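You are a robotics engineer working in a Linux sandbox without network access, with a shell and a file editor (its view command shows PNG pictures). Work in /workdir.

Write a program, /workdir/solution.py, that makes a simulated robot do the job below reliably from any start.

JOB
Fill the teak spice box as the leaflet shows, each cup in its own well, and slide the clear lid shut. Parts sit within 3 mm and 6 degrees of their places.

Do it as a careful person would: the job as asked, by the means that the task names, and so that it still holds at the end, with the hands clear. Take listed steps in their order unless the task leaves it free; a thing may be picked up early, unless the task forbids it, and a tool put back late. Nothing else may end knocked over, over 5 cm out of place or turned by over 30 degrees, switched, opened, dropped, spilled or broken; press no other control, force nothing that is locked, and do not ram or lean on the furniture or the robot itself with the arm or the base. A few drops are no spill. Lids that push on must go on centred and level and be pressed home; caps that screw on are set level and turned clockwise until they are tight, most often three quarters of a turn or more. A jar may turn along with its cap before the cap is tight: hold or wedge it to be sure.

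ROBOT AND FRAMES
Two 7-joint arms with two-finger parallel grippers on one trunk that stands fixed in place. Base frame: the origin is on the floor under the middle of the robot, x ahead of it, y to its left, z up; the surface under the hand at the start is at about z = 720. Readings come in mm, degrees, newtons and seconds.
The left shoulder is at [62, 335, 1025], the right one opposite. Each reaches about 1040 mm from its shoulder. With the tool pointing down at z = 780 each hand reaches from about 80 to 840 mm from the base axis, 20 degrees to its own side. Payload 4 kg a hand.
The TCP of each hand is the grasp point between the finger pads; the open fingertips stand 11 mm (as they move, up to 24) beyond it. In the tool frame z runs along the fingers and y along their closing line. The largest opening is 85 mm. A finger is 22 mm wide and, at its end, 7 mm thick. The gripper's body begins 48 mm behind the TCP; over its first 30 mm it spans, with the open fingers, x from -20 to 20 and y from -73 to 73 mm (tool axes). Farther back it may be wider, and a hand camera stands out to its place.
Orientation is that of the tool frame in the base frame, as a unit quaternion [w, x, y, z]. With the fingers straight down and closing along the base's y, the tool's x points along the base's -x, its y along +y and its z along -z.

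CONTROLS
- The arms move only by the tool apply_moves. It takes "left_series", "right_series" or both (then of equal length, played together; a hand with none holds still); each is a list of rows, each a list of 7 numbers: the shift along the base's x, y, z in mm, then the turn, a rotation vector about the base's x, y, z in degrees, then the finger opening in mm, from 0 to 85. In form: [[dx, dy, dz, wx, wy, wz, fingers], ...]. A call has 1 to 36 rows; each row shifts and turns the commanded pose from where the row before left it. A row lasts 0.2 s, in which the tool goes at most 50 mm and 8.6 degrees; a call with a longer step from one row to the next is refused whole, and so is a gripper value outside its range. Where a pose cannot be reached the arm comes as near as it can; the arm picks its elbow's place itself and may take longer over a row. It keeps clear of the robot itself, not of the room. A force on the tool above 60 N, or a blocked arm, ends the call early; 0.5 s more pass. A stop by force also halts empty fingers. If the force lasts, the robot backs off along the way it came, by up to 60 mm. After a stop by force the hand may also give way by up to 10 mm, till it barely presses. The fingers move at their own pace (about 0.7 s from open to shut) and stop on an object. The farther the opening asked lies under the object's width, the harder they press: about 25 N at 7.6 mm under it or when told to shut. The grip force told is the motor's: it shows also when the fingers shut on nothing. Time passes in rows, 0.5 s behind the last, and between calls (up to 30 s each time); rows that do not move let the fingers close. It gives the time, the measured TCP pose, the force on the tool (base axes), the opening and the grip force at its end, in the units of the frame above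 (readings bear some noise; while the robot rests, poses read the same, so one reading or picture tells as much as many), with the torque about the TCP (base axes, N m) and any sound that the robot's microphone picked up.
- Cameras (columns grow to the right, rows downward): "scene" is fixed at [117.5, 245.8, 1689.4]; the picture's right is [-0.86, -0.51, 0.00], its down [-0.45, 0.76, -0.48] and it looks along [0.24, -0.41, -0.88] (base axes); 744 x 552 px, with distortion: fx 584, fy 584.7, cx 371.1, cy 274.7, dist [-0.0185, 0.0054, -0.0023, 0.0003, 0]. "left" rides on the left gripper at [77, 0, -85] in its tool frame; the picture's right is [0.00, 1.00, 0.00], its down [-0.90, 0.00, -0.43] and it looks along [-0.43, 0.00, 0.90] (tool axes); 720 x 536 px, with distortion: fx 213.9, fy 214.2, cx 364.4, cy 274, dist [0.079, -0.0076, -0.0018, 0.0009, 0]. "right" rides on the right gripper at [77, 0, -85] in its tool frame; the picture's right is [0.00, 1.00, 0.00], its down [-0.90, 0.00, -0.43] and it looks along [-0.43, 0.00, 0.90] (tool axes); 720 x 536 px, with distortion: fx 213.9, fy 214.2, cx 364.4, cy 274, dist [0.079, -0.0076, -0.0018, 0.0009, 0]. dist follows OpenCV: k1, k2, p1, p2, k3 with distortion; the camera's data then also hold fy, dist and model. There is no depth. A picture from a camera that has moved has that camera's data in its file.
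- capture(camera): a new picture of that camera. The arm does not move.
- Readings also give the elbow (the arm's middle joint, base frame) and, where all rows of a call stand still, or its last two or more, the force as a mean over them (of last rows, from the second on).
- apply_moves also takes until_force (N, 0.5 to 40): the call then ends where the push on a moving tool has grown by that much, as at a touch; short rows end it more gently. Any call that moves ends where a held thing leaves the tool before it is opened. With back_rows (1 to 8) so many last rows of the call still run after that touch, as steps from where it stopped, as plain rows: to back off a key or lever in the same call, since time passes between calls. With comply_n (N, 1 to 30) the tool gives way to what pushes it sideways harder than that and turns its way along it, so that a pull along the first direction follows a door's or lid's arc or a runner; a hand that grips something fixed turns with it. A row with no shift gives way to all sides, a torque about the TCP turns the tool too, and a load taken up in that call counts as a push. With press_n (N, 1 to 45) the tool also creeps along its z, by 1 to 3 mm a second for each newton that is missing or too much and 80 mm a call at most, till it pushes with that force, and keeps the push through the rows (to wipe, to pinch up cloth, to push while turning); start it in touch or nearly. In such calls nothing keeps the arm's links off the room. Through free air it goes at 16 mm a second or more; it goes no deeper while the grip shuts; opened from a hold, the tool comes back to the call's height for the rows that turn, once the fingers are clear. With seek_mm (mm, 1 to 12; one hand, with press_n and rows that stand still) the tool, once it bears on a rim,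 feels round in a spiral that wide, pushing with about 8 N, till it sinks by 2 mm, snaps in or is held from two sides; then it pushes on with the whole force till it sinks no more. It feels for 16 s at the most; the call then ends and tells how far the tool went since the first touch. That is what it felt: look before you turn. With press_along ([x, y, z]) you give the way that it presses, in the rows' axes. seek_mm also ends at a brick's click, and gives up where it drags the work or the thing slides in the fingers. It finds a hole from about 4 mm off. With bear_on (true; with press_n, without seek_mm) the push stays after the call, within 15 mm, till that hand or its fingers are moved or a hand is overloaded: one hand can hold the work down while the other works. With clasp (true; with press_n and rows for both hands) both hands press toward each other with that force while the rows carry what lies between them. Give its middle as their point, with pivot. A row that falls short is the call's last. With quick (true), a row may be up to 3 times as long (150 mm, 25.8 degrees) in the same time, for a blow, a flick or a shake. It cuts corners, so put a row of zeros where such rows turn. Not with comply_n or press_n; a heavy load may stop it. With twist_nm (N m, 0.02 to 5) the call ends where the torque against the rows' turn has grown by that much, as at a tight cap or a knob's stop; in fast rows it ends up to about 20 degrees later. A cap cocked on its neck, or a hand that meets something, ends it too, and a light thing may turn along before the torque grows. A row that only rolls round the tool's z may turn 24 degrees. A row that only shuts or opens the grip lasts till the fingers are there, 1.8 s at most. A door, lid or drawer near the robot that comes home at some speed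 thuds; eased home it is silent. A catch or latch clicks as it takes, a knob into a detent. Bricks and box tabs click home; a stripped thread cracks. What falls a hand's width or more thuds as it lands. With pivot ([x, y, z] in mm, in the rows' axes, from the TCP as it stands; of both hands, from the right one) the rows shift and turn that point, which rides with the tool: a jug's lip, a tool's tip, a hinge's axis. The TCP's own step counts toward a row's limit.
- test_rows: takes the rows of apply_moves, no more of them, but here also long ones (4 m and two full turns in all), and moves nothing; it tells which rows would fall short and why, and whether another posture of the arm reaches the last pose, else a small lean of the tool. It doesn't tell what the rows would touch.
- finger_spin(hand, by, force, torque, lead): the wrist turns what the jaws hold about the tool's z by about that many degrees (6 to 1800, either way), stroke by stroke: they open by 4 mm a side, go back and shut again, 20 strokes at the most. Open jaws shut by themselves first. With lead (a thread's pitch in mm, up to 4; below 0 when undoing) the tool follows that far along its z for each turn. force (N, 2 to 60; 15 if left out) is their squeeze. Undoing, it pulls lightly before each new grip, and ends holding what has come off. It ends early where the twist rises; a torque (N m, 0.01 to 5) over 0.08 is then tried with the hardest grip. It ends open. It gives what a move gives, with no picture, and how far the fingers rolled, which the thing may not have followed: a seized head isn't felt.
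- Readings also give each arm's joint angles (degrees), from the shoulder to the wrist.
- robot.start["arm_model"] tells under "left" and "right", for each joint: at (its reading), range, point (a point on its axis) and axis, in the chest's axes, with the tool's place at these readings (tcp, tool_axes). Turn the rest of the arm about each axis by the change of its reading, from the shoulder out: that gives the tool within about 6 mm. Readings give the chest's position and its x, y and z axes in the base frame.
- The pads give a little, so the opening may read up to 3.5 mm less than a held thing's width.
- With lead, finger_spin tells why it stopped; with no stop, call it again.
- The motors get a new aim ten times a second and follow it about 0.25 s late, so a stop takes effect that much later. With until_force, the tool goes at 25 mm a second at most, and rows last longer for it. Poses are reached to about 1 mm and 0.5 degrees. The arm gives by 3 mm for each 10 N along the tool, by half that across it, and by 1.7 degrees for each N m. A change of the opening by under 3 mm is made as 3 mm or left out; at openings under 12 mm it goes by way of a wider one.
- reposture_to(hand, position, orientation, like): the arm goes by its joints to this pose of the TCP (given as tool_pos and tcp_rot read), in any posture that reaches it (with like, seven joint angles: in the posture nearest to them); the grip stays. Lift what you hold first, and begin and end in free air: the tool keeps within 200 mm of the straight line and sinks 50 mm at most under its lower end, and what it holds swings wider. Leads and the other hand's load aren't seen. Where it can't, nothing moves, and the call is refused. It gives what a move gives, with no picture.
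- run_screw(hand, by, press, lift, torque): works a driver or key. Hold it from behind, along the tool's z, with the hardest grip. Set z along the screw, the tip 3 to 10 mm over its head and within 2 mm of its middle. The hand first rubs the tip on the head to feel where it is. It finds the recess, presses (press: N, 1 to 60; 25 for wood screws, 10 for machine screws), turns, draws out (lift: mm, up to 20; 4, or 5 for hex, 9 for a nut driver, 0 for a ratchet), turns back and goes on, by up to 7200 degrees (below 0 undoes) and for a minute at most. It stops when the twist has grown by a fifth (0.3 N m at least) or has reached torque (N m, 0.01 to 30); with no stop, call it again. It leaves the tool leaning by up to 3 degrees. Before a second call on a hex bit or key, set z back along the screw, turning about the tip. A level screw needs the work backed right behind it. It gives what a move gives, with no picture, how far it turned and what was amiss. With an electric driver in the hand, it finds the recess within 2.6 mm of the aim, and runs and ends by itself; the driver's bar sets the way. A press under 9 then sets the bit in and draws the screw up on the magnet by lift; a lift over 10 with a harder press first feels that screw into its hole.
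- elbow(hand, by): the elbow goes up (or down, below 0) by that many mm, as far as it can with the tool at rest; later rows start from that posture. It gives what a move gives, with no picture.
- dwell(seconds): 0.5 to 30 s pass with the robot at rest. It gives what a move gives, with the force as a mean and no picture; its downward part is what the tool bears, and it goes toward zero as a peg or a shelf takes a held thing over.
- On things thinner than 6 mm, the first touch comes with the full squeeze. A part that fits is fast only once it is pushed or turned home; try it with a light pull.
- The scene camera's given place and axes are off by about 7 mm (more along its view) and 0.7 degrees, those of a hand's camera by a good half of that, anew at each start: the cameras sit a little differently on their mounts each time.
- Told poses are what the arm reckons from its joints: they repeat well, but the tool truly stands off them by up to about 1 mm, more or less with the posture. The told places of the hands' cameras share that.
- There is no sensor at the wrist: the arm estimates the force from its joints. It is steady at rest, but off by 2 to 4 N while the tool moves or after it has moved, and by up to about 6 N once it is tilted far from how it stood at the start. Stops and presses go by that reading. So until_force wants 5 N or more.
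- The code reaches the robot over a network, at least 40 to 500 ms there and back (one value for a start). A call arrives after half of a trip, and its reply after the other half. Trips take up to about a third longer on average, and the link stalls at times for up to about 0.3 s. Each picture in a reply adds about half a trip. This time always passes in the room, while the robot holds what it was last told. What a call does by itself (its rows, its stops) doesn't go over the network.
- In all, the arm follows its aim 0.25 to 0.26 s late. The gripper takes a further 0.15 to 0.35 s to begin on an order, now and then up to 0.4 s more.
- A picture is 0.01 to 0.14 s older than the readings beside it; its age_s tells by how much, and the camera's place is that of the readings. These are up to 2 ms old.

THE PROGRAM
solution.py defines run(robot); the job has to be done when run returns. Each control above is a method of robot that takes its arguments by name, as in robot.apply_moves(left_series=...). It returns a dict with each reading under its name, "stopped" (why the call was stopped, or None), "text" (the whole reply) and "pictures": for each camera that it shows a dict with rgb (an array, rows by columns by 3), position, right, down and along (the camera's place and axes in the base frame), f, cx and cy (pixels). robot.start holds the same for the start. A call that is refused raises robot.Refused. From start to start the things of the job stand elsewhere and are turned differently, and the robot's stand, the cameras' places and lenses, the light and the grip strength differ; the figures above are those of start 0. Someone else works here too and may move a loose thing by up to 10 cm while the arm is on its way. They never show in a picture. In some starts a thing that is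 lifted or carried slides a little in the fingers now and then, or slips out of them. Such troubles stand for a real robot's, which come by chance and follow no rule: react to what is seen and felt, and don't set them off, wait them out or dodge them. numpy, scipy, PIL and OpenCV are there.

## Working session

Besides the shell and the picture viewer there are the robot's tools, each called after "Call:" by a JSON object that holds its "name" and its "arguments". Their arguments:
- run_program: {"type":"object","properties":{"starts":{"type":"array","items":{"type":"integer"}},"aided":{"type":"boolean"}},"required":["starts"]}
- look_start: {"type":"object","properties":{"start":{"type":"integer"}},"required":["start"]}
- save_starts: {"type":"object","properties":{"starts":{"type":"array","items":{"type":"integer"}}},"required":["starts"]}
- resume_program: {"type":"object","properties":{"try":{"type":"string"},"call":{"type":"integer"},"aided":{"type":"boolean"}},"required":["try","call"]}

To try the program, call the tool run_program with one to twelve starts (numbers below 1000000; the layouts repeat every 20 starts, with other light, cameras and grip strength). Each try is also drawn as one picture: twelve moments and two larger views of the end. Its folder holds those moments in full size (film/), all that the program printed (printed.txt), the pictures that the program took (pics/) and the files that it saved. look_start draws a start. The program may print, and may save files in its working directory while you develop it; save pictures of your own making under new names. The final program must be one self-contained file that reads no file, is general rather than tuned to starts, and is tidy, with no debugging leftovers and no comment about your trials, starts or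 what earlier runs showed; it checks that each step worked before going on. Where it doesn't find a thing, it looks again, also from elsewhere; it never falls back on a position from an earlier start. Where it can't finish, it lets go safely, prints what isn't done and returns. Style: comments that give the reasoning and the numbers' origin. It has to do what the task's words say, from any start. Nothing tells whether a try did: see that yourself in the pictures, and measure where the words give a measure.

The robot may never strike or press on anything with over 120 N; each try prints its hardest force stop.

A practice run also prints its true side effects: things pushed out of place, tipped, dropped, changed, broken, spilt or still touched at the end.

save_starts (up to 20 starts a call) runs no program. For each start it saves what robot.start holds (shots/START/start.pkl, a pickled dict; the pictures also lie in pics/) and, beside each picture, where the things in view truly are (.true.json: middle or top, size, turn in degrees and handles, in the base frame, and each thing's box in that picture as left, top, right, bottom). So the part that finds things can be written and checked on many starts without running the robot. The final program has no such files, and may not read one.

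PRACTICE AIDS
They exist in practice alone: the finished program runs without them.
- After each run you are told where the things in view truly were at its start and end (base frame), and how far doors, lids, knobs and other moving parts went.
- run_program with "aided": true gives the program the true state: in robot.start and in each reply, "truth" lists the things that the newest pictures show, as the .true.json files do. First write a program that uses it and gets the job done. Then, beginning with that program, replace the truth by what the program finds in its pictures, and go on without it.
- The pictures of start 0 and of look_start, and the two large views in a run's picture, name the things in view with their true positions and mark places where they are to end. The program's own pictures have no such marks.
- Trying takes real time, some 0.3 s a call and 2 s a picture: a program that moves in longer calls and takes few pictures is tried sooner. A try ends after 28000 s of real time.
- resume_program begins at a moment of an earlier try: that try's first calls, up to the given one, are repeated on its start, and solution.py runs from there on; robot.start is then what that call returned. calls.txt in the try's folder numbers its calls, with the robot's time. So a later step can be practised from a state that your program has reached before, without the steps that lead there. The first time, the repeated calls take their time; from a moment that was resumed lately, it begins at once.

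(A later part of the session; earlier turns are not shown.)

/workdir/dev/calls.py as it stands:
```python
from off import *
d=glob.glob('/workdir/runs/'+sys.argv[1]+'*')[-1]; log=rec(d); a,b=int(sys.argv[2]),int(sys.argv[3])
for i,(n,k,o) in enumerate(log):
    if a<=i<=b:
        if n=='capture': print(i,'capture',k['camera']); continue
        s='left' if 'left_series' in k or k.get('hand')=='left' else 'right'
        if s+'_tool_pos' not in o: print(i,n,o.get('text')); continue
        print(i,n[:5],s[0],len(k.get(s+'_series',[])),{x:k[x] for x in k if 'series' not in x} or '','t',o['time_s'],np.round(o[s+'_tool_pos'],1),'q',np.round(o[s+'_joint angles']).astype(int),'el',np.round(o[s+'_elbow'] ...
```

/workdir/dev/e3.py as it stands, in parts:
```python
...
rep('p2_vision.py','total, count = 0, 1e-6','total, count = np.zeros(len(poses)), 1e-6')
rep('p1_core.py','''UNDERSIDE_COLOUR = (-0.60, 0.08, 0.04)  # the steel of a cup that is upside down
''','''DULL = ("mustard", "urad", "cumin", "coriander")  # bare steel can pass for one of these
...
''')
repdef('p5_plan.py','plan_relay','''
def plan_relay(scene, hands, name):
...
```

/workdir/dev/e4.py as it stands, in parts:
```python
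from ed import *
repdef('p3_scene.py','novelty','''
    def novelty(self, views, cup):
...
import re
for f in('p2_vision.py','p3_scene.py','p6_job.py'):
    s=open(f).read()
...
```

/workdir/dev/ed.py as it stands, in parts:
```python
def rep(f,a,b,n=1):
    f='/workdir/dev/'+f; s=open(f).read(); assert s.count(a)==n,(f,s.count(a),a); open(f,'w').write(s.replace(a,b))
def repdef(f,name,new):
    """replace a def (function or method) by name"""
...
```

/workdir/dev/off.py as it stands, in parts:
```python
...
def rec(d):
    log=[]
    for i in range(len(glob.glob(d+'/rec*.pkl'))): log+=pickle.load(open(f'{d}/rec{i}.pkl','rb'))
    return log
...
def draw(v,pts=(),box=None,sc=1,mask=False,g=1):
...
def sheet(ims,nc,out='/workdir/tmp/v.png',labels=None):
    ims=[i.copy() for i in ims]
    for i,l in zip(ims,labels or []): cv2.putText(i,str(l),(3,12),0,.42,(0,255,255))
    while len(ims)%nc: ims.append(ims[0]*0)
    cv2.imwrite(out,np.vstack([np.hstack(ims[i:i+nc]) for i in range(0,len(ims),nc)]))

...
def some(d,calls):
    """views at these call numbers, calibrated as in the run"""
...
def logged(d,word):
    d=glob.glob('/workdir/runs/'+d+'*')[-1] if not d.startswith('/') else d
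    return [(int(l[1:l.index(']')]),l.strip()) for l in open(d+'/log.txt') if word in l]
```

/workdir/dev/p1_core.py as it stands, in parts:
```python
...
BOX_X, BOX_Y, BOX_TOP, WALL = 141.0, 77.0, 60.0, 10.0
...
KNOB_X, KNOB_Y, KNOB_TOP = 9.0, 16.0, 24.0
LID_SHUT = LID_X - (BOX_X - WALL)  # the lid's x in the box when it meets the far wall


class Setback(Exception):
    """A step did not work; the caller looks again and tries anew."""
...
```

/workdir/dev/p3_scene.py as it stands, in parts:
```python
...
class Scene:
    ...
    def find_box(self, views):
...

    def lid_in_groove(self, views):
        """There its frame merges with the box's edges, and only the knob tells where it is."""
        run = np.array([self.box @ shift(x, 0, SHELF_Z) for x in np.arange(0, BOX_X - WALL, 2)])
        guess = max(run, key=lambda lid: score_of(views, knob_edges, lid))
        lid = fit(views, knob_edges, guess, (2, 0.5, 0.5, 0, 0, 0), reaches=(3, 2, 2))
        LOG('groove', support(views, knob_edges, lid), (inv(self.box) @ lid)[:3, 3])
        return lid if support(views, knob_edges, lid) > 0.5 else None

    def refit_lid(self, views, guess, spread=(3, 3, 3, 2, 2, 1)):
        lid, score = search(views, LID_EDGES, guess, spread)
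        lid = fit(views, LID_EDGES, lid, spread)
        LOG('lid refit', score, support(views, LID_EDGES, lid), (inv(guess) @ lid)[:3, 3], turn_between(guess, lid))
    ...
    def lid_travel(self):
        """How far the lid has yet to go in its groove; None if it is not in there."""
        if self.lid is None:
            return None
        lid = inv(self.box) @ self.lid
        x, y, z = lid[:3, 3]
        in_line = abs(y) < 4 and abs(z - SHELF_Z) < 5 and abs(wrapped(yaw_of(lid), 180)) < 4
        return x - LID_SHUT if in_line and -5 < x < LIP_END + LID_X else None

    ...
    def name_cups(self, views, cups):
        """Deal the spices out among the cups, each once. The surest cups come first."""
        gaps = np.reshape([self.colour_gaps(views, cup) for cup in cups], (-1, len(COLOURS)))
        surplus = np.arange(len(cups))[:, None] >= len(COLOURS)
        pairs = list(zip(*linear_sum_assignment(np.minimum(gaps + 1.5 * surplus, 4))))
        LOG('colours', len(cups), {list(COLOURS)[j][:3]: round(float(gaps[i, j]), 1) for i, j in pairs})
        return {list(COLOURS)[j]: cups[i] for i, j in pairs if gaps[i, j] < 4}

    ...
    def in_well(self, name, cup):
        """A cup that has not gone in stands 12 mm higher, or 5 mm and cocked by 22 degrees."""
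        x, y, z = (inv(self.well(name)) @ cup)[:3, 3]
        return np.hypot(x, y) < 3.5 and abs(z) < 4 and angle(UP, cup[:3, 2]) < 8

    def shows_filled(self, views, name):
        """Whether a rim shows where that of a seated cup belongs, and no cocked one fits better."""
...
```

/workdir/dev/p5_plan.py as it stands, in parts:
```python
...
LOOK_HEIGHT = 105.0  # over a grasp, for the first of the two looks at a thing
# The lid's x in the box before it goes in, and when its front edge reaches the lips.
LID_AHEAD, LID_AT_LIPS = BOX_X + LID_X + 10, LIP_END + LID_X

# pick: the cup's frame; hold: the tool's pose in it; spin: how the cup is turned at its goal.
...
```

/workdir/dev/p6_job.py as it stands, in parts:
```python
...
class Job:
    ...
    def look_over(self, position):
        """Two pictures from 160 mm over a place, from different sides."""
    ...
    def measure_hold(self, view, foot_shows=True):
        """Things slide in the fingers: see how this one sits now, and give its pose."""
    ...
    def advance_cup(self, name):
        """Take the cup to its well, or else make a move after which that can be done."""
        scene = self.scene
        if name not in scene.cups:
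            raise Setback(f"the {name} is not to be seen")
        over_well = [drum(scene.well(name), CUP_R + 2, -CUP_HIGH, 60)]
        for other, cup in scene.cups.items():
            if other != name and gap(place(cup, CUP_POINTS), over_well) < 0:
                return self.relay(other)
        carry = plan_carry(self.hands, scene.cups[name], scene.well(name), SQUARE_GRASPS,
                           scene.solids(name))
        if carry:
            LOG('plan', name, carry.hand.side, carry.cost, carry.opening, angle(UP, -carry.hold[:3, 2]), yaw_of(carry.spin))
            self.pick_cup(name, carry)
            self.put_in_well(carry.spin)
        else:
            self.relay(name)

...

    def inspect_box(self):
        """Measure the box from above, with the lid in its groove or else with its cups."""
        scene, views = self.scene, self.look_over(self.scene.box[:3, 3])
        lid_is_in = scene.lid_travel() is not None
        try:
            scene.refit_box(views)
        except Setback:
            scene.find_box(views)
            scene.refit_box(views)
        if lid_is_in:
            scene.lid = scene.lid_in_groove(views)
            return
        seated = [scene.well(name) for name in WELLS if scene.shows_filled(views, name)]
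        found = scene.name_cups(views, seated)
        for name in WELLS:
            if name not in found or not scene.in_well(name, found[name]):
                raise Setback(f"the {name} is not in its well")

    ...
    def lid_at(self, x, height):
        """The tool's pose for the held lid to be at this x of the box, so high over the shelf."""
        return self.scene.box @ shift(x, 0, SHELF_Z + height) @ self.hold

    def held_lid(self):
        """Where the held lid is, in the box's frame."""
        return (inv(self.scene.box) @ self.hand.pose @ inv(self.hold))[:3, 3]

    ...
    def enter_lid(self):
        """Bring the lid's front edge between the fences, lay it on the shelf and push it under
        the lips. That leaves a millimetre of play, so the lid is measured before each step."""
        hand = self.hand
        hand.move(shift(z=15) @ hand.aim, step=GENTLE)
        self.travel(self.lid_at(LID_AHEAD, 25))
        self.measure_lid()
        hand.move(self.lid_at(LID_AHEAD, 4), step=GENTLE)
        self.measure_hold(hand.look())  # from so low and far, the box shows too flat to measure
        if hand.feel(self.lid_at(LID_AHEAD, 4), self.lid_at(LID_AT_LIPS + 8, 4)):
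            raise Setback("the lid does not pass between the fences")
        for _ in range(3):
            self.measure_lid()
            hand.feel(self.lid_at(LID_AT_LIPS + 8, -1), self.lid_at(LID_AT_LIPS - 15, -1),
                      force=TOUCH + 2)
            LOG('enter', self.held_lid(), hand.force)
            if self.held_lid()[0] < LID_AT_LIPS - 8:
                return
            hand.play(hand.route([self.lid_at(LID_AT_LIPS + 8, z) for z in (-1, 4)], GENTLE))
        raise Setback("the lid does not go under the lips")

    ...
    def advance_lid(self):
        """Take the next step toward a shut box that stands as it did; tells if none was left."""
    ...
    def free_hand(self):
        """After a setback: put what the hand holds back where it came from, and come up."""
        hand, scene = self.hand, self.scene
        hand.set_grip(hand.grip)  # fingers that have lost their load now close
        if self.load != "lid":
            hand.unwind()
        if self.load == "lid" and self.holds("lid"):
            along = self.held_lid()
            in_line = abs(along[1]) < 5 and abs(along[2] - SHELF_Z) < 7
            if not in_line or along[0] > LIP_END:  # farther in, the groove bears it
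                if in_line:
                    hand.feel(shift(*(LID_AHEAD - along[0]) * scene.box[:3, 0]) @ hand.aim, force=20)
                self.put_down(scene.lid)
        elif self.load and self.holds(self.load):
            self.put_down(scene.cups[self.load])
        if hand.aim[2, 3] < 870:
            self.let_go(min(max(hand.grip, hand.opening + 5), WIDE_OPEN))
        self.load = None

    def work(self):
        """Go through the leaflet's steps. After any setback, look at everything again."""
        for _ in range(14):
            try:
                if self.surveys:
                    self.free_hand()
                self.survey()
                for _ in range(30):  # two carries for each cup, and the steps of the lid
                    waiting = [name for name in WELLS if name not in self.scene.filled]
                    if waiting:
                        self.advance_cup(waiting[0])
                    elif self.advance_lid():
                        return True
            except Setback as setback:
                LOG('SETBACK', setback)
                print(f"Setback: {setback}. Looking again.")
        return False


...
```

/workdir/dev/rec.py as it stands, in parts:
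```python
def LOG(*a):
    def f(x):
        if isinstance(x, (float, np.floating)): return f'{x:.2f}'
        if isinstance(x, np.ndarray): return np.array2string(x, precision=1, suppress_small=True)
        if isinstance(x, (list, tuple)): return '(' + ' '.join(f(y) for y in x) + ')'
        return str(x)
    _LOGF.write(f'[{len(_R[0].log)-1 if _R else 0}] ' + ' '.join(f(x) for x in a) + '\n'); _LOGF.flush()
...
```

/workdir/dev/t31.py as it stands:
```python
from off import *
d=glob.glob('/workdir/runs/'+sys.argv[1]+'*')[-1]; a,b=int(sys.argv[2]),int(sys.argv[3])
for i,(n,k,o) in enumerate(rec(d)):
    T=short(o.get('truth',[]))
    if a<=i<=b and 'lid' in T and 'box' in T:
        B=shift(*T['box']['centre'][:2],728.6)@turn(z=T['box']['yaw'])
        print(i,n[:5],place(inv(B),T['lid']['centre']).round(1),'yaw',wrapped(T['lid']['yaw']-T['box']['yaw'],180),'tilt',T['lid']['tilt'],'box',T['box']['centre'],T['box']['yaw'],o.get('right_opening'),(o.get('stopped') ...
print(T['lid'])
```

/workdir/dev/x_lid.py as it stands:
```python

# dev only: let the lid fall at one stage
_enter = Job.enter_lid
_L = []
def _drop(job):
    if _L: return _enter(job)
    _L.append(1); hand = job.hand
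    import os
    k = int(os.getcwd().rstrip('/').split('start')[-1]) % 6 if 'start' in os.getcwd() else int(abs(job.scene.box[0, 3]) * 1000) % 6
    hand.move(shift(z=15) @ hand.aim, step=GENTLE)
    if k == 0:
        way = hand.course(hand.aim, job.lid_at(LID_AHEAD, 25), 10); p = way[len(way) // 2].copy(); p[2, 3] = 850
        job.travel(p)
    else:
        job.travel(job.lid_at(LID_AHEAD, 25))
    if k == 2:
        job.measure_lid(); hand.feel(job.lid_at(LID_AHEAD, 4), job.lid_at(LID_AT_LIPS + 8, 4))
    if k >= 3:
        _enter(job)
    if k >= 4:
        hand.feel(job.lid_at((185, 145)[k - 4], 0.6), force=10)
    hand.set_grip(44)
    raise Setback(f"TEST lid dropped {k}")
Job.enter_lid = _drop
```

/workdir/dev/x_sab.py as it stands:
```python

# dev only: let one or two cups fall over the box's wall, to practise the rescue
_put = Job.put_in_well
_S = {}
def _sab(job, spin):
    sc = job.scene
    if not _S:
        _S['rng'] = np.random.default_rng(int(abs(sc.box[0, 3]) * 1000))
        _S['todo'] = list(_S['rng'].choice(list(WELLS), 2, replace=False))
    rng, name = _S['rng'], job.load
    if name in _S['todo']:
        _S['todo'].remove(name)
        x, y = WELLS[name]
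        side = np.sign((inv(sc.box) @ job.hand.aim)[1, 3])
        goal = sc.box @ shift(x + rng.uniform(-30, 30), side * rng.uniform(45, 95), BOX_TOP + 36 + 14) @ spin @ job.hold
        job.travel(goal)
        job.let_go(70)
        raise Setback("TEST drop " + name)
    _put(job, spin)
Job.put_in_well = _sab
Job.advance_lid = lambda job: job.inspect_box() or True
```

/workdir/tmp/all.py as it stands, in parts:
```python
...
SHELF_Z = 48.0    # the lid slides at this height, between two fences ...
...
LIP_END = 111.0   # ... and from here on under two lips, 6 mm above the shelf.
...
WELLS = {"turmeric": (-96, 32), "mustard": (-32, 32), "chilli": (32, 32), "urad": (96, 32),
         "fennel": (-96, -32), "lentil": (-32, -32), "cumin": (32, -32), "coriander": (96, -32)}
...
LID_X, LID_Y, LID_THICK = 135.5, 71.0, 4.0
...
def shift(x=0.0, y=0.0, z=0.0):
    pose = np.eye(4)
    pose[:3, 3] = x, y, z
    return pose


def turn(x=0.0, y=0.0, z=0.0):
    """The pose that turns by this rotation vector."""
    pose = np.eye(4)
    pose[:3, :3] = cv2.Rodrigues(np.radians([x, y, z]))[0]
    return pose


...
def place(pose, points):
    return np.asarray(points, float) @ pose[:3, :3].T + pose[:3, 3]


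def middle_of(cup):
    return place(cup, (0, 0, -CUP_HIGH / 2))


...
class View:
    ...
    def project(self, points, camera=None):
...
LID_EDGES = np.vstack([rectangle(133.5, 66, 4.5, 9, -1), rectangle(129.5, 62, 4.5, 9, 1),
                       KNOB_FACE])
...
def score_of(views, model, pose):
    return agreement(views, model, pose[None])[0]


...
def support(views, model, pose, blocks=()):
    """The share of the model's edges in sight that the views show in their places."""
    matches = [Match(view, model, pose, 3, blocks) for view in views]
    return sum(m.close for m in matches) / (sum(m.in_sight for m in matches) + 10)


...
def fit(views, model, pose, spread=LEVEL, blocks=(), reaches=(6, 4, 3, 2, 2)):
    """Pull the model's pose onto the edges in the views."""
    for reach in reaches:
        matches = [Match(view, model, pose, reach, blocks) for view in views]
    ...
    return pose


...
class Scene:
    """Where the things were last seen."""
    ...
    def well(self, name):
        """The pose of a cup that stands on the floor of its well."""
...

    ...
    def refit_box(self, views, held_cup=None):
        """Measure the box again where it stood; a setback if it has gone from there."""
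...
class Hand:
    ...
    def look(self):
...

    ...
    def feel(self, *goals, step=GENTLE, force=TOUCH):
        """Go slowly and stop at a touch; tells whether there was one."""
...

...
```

View /workdir/tmp/v.png

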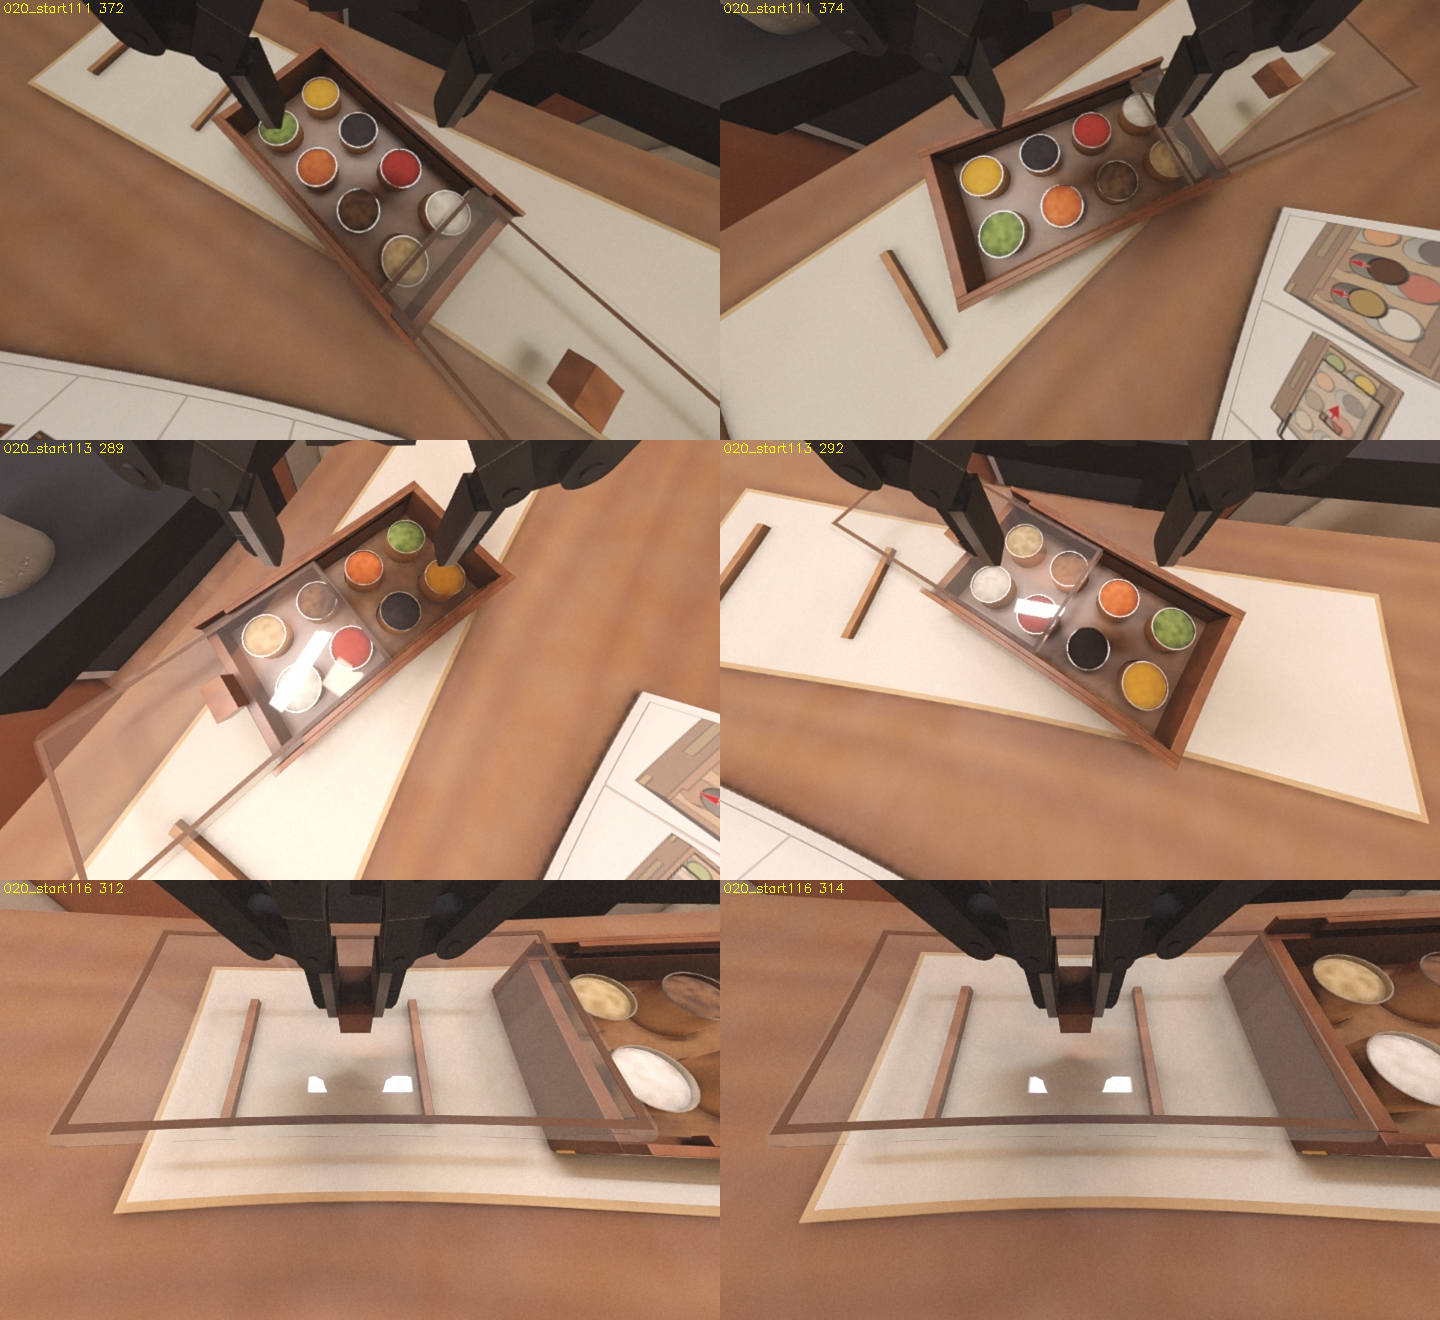

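```bash
cd /workdir/dev; pkill -f replay.py; grep -E "WRONG|MISSING|Error|Killed" ../tmp/replay.txt | cut -c1-100 | tail -n +5; python3 calls.py 020_start116 313 316 | sed -E 's/ q \[.*\] F/ F/' | cut -c1-150;  python3 calls.py 019_start110 190 193 | sed -E 's/ q \[.*\] F/ F/' | cut -c1-150; for r in 111 112 113; do grep -A25 "TEST lid" ../runs/020_start$r/log.txt | grep -E "groove|lid" | head -5 | cut -c1-120; done
cat > t45.py <<'E'
from off import *
import off,io
def groove(s,views):
    run = np.array([s.box @ shift(x, 0, SHELF_Z) for x in np.arange(0, LIP_END+LID_X, 2)])
    guess = max(run, key=lambda lid: score_of(views, knob_edges, lid))
    lid = fit(views, knob_edges, guess, (2, 0.5, 1, 0, 0, 0), reaches=(3, 2, 2))
    return round(support(views, knob_edges, lid),2), round(score_of(views, knob_edges, lid),2), round(score_of(views, LID_EDGES, lid),2), round((inv(s.box) @ lid)[0, 3])
for d in sys.argv[1:]:
    dd=glob.glob('/workdir/runs/'+d+'*')[-1]; log=rec(dd); caps=[i for i,(k,_,o) in enumerate(log) if k=='capture']; del log
    L={c for c,l in logged(dd,'] leaflet')}; out=[]
    G=[c for c,l in logged(dd,'] groove')]
    for c in sorted(set(G[:2]+G[-2:])):
        V=some(dd,[i for i in caps if i<=c][-10 if c in L else -2:]); T={}
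        for v in V: T.update(v.truth)
        s=Scene(); s.box=shift(*T['box']['centre'][:2],728.6)@turn(z=T['box']['yaw']); off._LOGF=io.StringIO()
        s.filled=[n for n in WELLS if n in T and norm(middle_of(s.well(n))-T[n]['centre'])<4]; s.refit_box(V)
        out.append(f"{len(V)}v {[float(x) for x in groove(s,V)]} true {place(inv(s.box),T['lid']['centre']).round()[[0,2]]}")
    print(d[-3:],' | '.join(out),flush=True)
E
python3 t45.py 020_start111 020_start112 020_start113 020_start114 020_start115 020_start116 & python3 t45.py 019_start101 019_start102 019_start103 019_start105 019_start106 019_start109 019_start110; wait
```

```text
018_start69 358 [('ura', 90)] WRONG urad/urad e=8 90/90 21s | l:0.34,0.42 f:0.34 f:0.25 f:0.24
313 apply r 5  t 607.5 [ 491.6 -420.6  815.5] F [ 0.2  0.2 -1.3] op 17.9 
314 capture right
315 apply r 10 {'until_force': 6.0} t 610.1 [ 490.3 -405.6  815.3] F [-0.1 -2.  -0.6] op 17.9 stopped in row 7 (right hand): the force on the tool cha
316 apply r 1  t 610.9 [ 490.3 -405.6  815.4] F [-0.1 -2.2 -0.6] op 17.9 
190 apply r 6  t 377.1 [ 448.9 -466.5  813.2] F [-0.8 -0.7  0.6] op 18.1 
191 capture right
192 apply r 10 {'until_force': 6.0} t 380.3 [ 446.6 -452.5  811.3] F [ 0.6 -1.2 -1.7] op 18.1 stopped in row 6 (right hand): the force on the tool cha
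193 apply r 1  t 381.4 [ 446.5 -452.6  811.2] F [ 0.5 -1.2 -1.6] op 18.1 
[337] SETBACK TEST lid dropped 3
[370] groove 0.32 [110.5  -0.4  47.3]
[370] lid 5 (0.13 0.11 0.11 0.10) [477.5 110.1 720.7]
[370] lid 60 (0.51 0.16 0.14 0.11) [513.4  80.5 774.8]
[375] groove 0.27 [112.4  -0.8  48.5]
[214] SETBACK TEST lid dropped 4
[249] groove 0.22 [126.   -0.2  48.9]
[249] lid 5 (0.11 0.10 0.10 0.10) [ 623.2 -344.9  737.7]
[249] lid 60 (0.50 0.19 0.14 0.11) [531.2 -64.5 777.8]
[254] groove 0.37 [63.6 -0.3 48.8]
[252] SETBACK TEST lid dropped 5
[286] groove 0.34 [125.7   0.5  49.2]
[286] lid 5 (0.11 0.11 0.10 0.10) [ 626.9 -320.   723.1]
[286] lid 60 (0.43 0.16 0.13 0.12) [ 386.8 -306.9  778.3]
[292] groove 0.28 [126.5   0.6  47.5]
101 10v [0.26, 0.12, 0.04, 147.0] true [-67.  16.] | 10v [0.24, 0.12, 0.14, 117.0] true [-67.  16.] | 2v [0.76, 0.4, 0.48, 16.0] true [16. 59.] | 2v [0.76, 0.37, 0.51, 4.0] true [ 4. 59.]
111 10v [0.16, 0.14, 0.01, 199.0] true [-116.   20.] | 10v [0.26, 0.16, 0.03, 202.0] true [-116.   20.] | 10v [0.8, 0.51, 0.47, 232.0] true [232.  58.] | 2v [0.72, 0.66, 0.51, 234.0] true [232.  58.]
102 10v [0.31, 0.1, 0.09, 134.0] true [337.  18.] | 10v [0.2, 0.11, 0.13, 135.0] true [337.  18.] | 10v [0.18, 0.12, 0.1, 151.0] true [337.  17.] | 2v [0.8, 0.39, 0.51, 4.0] true [ 4. 60.]
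112 10v [0.24, 0.11, 0.1, 138.0] true [-13.  16.] | 10v [0.82, 0.49, 0.49, 184.0] true [184.  60.] | 10v [0.79, 0.49, 0.49, 184.0] true [184.  59.] | 2v [0.77, 0.68, 0.52, 186.0] true [184.  59.]
103 10v [0.22, 0.07, 0.05, 217.0] true [307.  19.] | 2v [0.78, 0.41, 0.52, 4.0] true [ 5. 59.]
105 10v [0.24, 0.1, 0.05, 230.0] true [325.  18.] | 2v [0.81, 0.4, 0.54, 4.0] true [ 4. 59.]
113 10v [0.3, 0.14, 0.08, 139.0] true [81. 20.] | 10v [0.25, 0.14, 0.14, 133.0] true [313.  20.] | 10v [0.8, 0.51, 0.43, 144.0] true [143.  60.] | 2v [0.81, 0.57, 0.49, 143.0] true [143.  60.]
106 10v [0.27, 0.11, 0.05, 133.0] true [291.  17.] | 10v [0.25, 0.13, 0.11, 143.0] true [291.  17.] | 2v [0.84, 0.43, 0.51, 4.0] true [ 5. 60.]
114 10v [0.31, 0.13, 0.1, 124.0] true [307.  20.] | 10v [0.27, 0.12, 0.13, 138.0] true [296.  21.] | 2v [0.79, 0.4, 0.44, 5.0] true [ 4. 60.]
109 10v [0.16, 0.1, 0.05, 224.0] true [315.  20.] | 2v [0.76, 0.38, 0.52, 4.0] true [ 4. 61.]
110 10v [0.32, 0.09, 0.13, 132.0] true [302.  20.] | 10v [0.32, 0.12, 0.12, 134.0] true [302.  20.] | 2v [0.78, 0.41, 0.55, 4.0] true [ 4. 60.]
115 10v [0.24, 0.16, 0.09, 133.0] true [-249.   16.] | 10v [0.19, 0.14, 0.12, 135.0] true [-248.   16.] | 10v [0.23, 0.16, 0.14, 137.0] true [285.  20.] | 2v [0.8, 0.4, 0.5, 5.0] true [ 4. 59.]
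116 10v [0.18, 0.12, 0.02, 245.0] true [308.  16.] | 10v [0.27, 0.1, 0.11, 137.0] true [308.  16.] | 10v [0.34, 0.23, 0.29, 238.0] true [257.  42.] | 2v [0.84, 0.42, 0.54, 4.0] true [ 4. 59.]
```

```bash
cd /workdir/dev; cat > t46.py <<'E'
from off import *
import off,io
off._LOGF=io.StringIO()
dd=glob.glob('/workdir/runs/020_start116*')[-1]; caps=[i for i,(k,_,o) in enumerate(rec(dd)) if k=='capture']
V=some(dd,[312,314,366,368,370,372]); T=V[0].truth
s=Scene(); s.filled=list(WELLS); s.box=shift(*T['box']['centre'][:2],728.6)@turn(z=T['box']['yaw']); s.refit_box(some(dd,[c for c in caps if c<=301][-2:]))
ims=[];lab=[]
for v in V[1:2]+V[3:5]:
    for sy in (-1,1):
        P=place(s.box,[(x,sy*y,z) for x in (141,111) for y in (72,77) for z in (48,54,60)]); c=v.project(place(s.box,(135,sy*72,52)))
        r=40 if sy<0 else 60
        ims.append(draw(v,[P],(c[0]-1.5*r,c[1]-r,3*r,2*r),240//r)); lab.append(f'{v.call} {sy}')
sheet(ims,2,labels=lab)
E
python3 t46.py; python3 t31.py 020_start116 311 317;  python3 t31.py 019_start110 189 194
```

```text
311 apply [286.8   2.   84.4] yaw 0.0 tilt 0 box [459.0, -136.0, 759.0] -84.0 17.9 
312 captu [285.8   2.1  84.4] yaw 0.0 tilt 0 box [459.0, -136.0, 759.0] -84.0 None 
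313 apply [285.8   2.1  64.4] yaw 0.0 tilt 0 box [459.0, -136.0, 759.0] -84.0 17.9 
314 captu [286.8   2.   65.4] yaw 0.0 tilt 0 box [459.0, -136.0, 759.0] -84.0 None 
315 apply [271.8   2.6  64.4] yaw 0.0 tilt 0 box [459.0, -136.0, 759.0] -84.0 17.9 stopped in row 7 (right hand): the force on the tool changed by as muc
316 apply [271.8   2.6  64.4] yaw 0.0 tilt 0 box [459.0, -136.0, 759.0] -84.0 17.9 
317 apply [285.8   2.1  64.4] yaw 0.0 tilt 0 box [459.0, -136.0, 759.0] -84.0 17.9 
{'name': 'clear sliding lid', 'centre': [460.0, -140.0, 789.0], 'size': [271.0, 142.0, 24.0], 'yaw': 96.0, 'tilt': 0, 'foot_top_z': [777.0, 801.0]}
189 captu [286.   -0.   85.4] yaw 0.0 tilt 0 box [453.0, -181.0, 759.0] -91.0 None 
190 apply [286.   -0.   64.4] yaw 0.0 tilt 0 box [453.0, -181.0, 759.0] -91.0 18.1 
191 captu [286.   -0.   64.4] yaw 0.0 tilt 0 box [453.0, -181.0, 759.0] -91.0 None 
192 apply [272.1  -2.3  62.4] yaw 0.0 tilt 0 box [453.0, -181.0, 759.0] -91.0 18.1 stopped in row 6 (right hand): the force on the tool changed by as muc
193 apply [272.1  -2.3  62.4] yaw 0.0 tilt 0 box [453.0, -181.0, 759.0] -91.0 18.1 
194 apply [283.1  -2.1  61.4] yaw 0.0 tilt 0 box [453.0, -181.0, 759.0] -91.0 18.1 
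{'name': 'clear sliding lid', 'centre': [454.0, -185.0, 789.0], 'size': [271.0, 142.0, 24.0], 'yaw': -91.0, 'tilt': 0, 'foot_top_z': [777.0, 801.0]}
```

View /workdir/tmp/v.png

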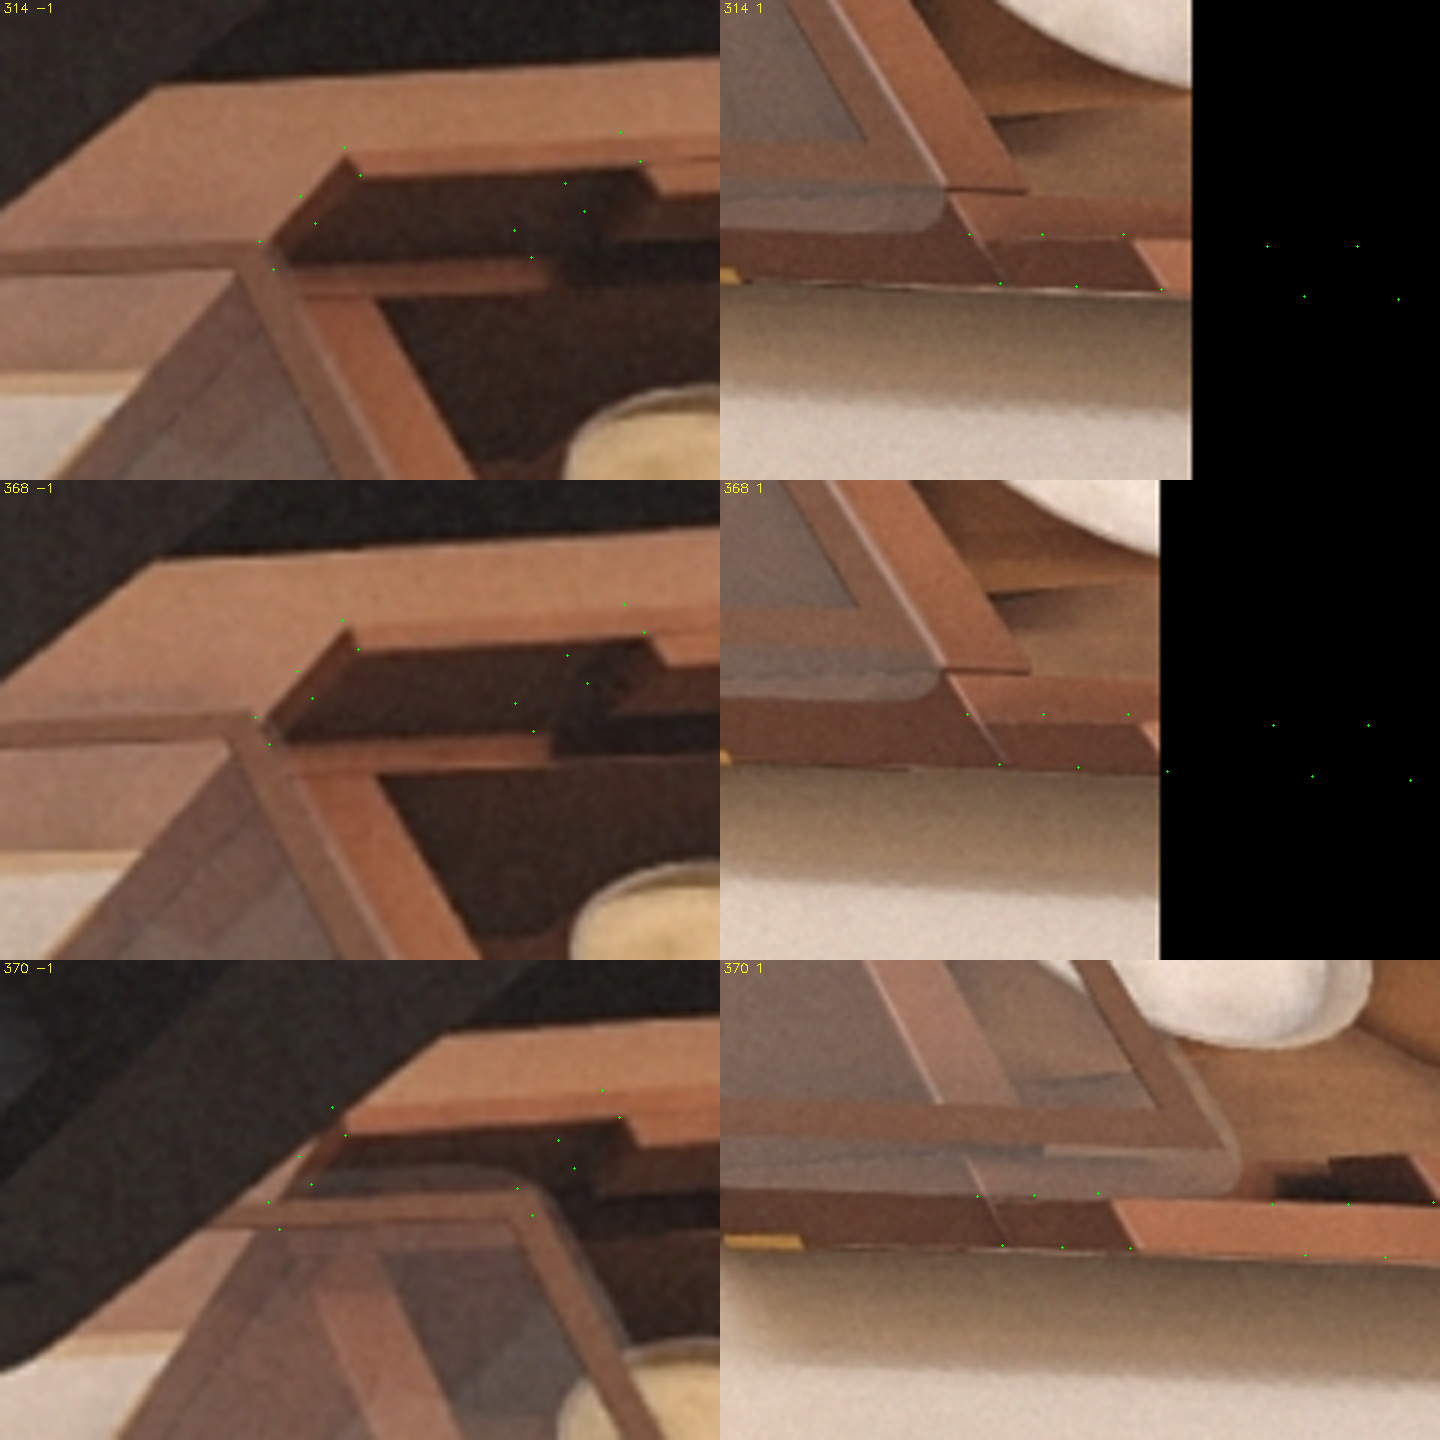

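```bash
cd /workdir/dev; cat > /tmp/e.py <<'E'
import sys; sys.path.insert(0,'/workdir/dev')
from ed import *
repdef('p3_scene.py','lid_in_groove','''
    def lid_in_groove(self, views):
        """There its frame merges with the box's edges, so the knob has to tell its exact place."""
        run = [self.box @ shift(x, 0, SHELF_Z) for x in np.arange(0, LID_AT_LIPS, 2)]
        guess = max(run, key=lambda lid: sum(score_of(views, model, lid)
                                             for model in (knob_edges, LID_EDGES)))
        lid = fit(views, knob_edges, guess, (2, 0.5, 0.7, 0, 0, 0), reaches=(3, 2, 2))
        LOG('groove', support(views, knob_edges, lid), (inv(self.box) @ lid)[:3, 3])
        # A knob shows over 0.7 of its edges; other edges make up under 0.4 of one.
        return lid if support(views, knob_edges, lid) > 0.5 else None
''')
rep('p5_plan.py','''# The lid's x in the box before it goes in, and when its front edge reaches the lips.
LID_AHEAD, LID_AT_LIPS = BOX_X + LID_X + 10, LIP_END + LID_X
''','')
rep('p1_core.py','''LID_SHUT = LID_X - (BOX_X - WALL)  # the lid's x in the box when it meets the far wall
''','''# Its x in the box: before it goes in, with its front edge at the lips, and against the far wall.
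LID_AHEAD, LID_AT_LIPS, LID_SHUT = LID_X + BOX_X + 10, LID_X + LIP_END, LID_X - BOX_X + WALL
''')
rep('p3_scene.py','-5 < x < LIP_END + LID_X','-5 < x < LID_AT_LIPS')
rep('p6_job.py','''        self.measure_hold(hand.look())  # from so low and far, the box shows too flat to measure
        if hand.feel(self.lid_at(LID_AHEAD, 4), self.lid_at(LID_AT_LIPS + 8, 4)):
            raise Setback("the lid does not pass between the fences")
''','''        for _ in range(3):  # a rounded corner that brushes a fence stops the move, but slips in
            self.measure_hold(hand.look())  # from so low and far, the box shows too flat to measure
            if not hand.feel(*(self.lid_at(x, 4) for x in (self.held_lid()[0], LID_AT_LIPS + 8))):
                break
        else:
            raise Setback("the lid does not pass between the fences")
''')
repdef('p6_job.py','inspect_box','''
    def inspect_box(self, with_cups):
        """Measure the box from above, and the lid in its groove or else check the cups."""
        scene = self.scene
        lid_is_in = scene.lid_travel() is not None
        views = self.look_over(((scene.box + scene.lid) / 2 if lid_is_in else scene.box)[:3, 3])
        try:
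            scene.refit_box(views)
        except Setback:
            scene.find_box(views)
            scene.refit_box(views)
        if lid_is_in:
            scene.lid = scene.lid_in_groove(views)
        elif with_cups:
            seated = [scene.well(name) for name in WELLS if scene.shows_filled(views, name)]
            found = scene.name_cups(views, seated)
            for name in WELLS:
                if name not in found or not scene.in_well(name, found[name]):
                    raise Setback(f"the {name} does not show in its well")
''')
rep('p6_job.py','''        scene = self.scene
        self.inspect_box()
        if scene.lid is None:''','''        scene = self.scene
        if scene.lid is None:''')
rep('p6_job.py','''                for _ in range(30):  # two carries for each cup, and the steps of the lid
                    waiting = [name for name in WELLS if name not in self.scene.filled]
                    if waiting:
                        self.advance_cup(waiting[0])
                    elif self.advance_lid():
                        return True
''','''                for step in range(30):  # up to three carries for each cup, and the lid's steps
                    waiting = [name for name in WELLS if name not in self.scene.filled]
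                    if waiting:
                        self.advance_cup(waiting[0])
                        continue
                    self.inspect_box(with_cups=step > 0)  # else the survey has just seen them
                    if self.advance_lid():
                        return True
''')
rep('p6_job.py','if not in_line or along[0] > LIP_END:  # farther in, the groove bears it','if not in_line or along[0] > LID_AT_LIPS - 12:  # farther in, the groove bears it')
rep('x_sab.py','job.inspect_box() or True','True')
E
python3 /tmp/e.py; ./mk.sh x_lid.py; rm -rf ../runs/00[1-6]_* ../runs/00[89]_*; du -sh ../runs
```

```text
1792 ../solution.py
4.6G	../runs
```

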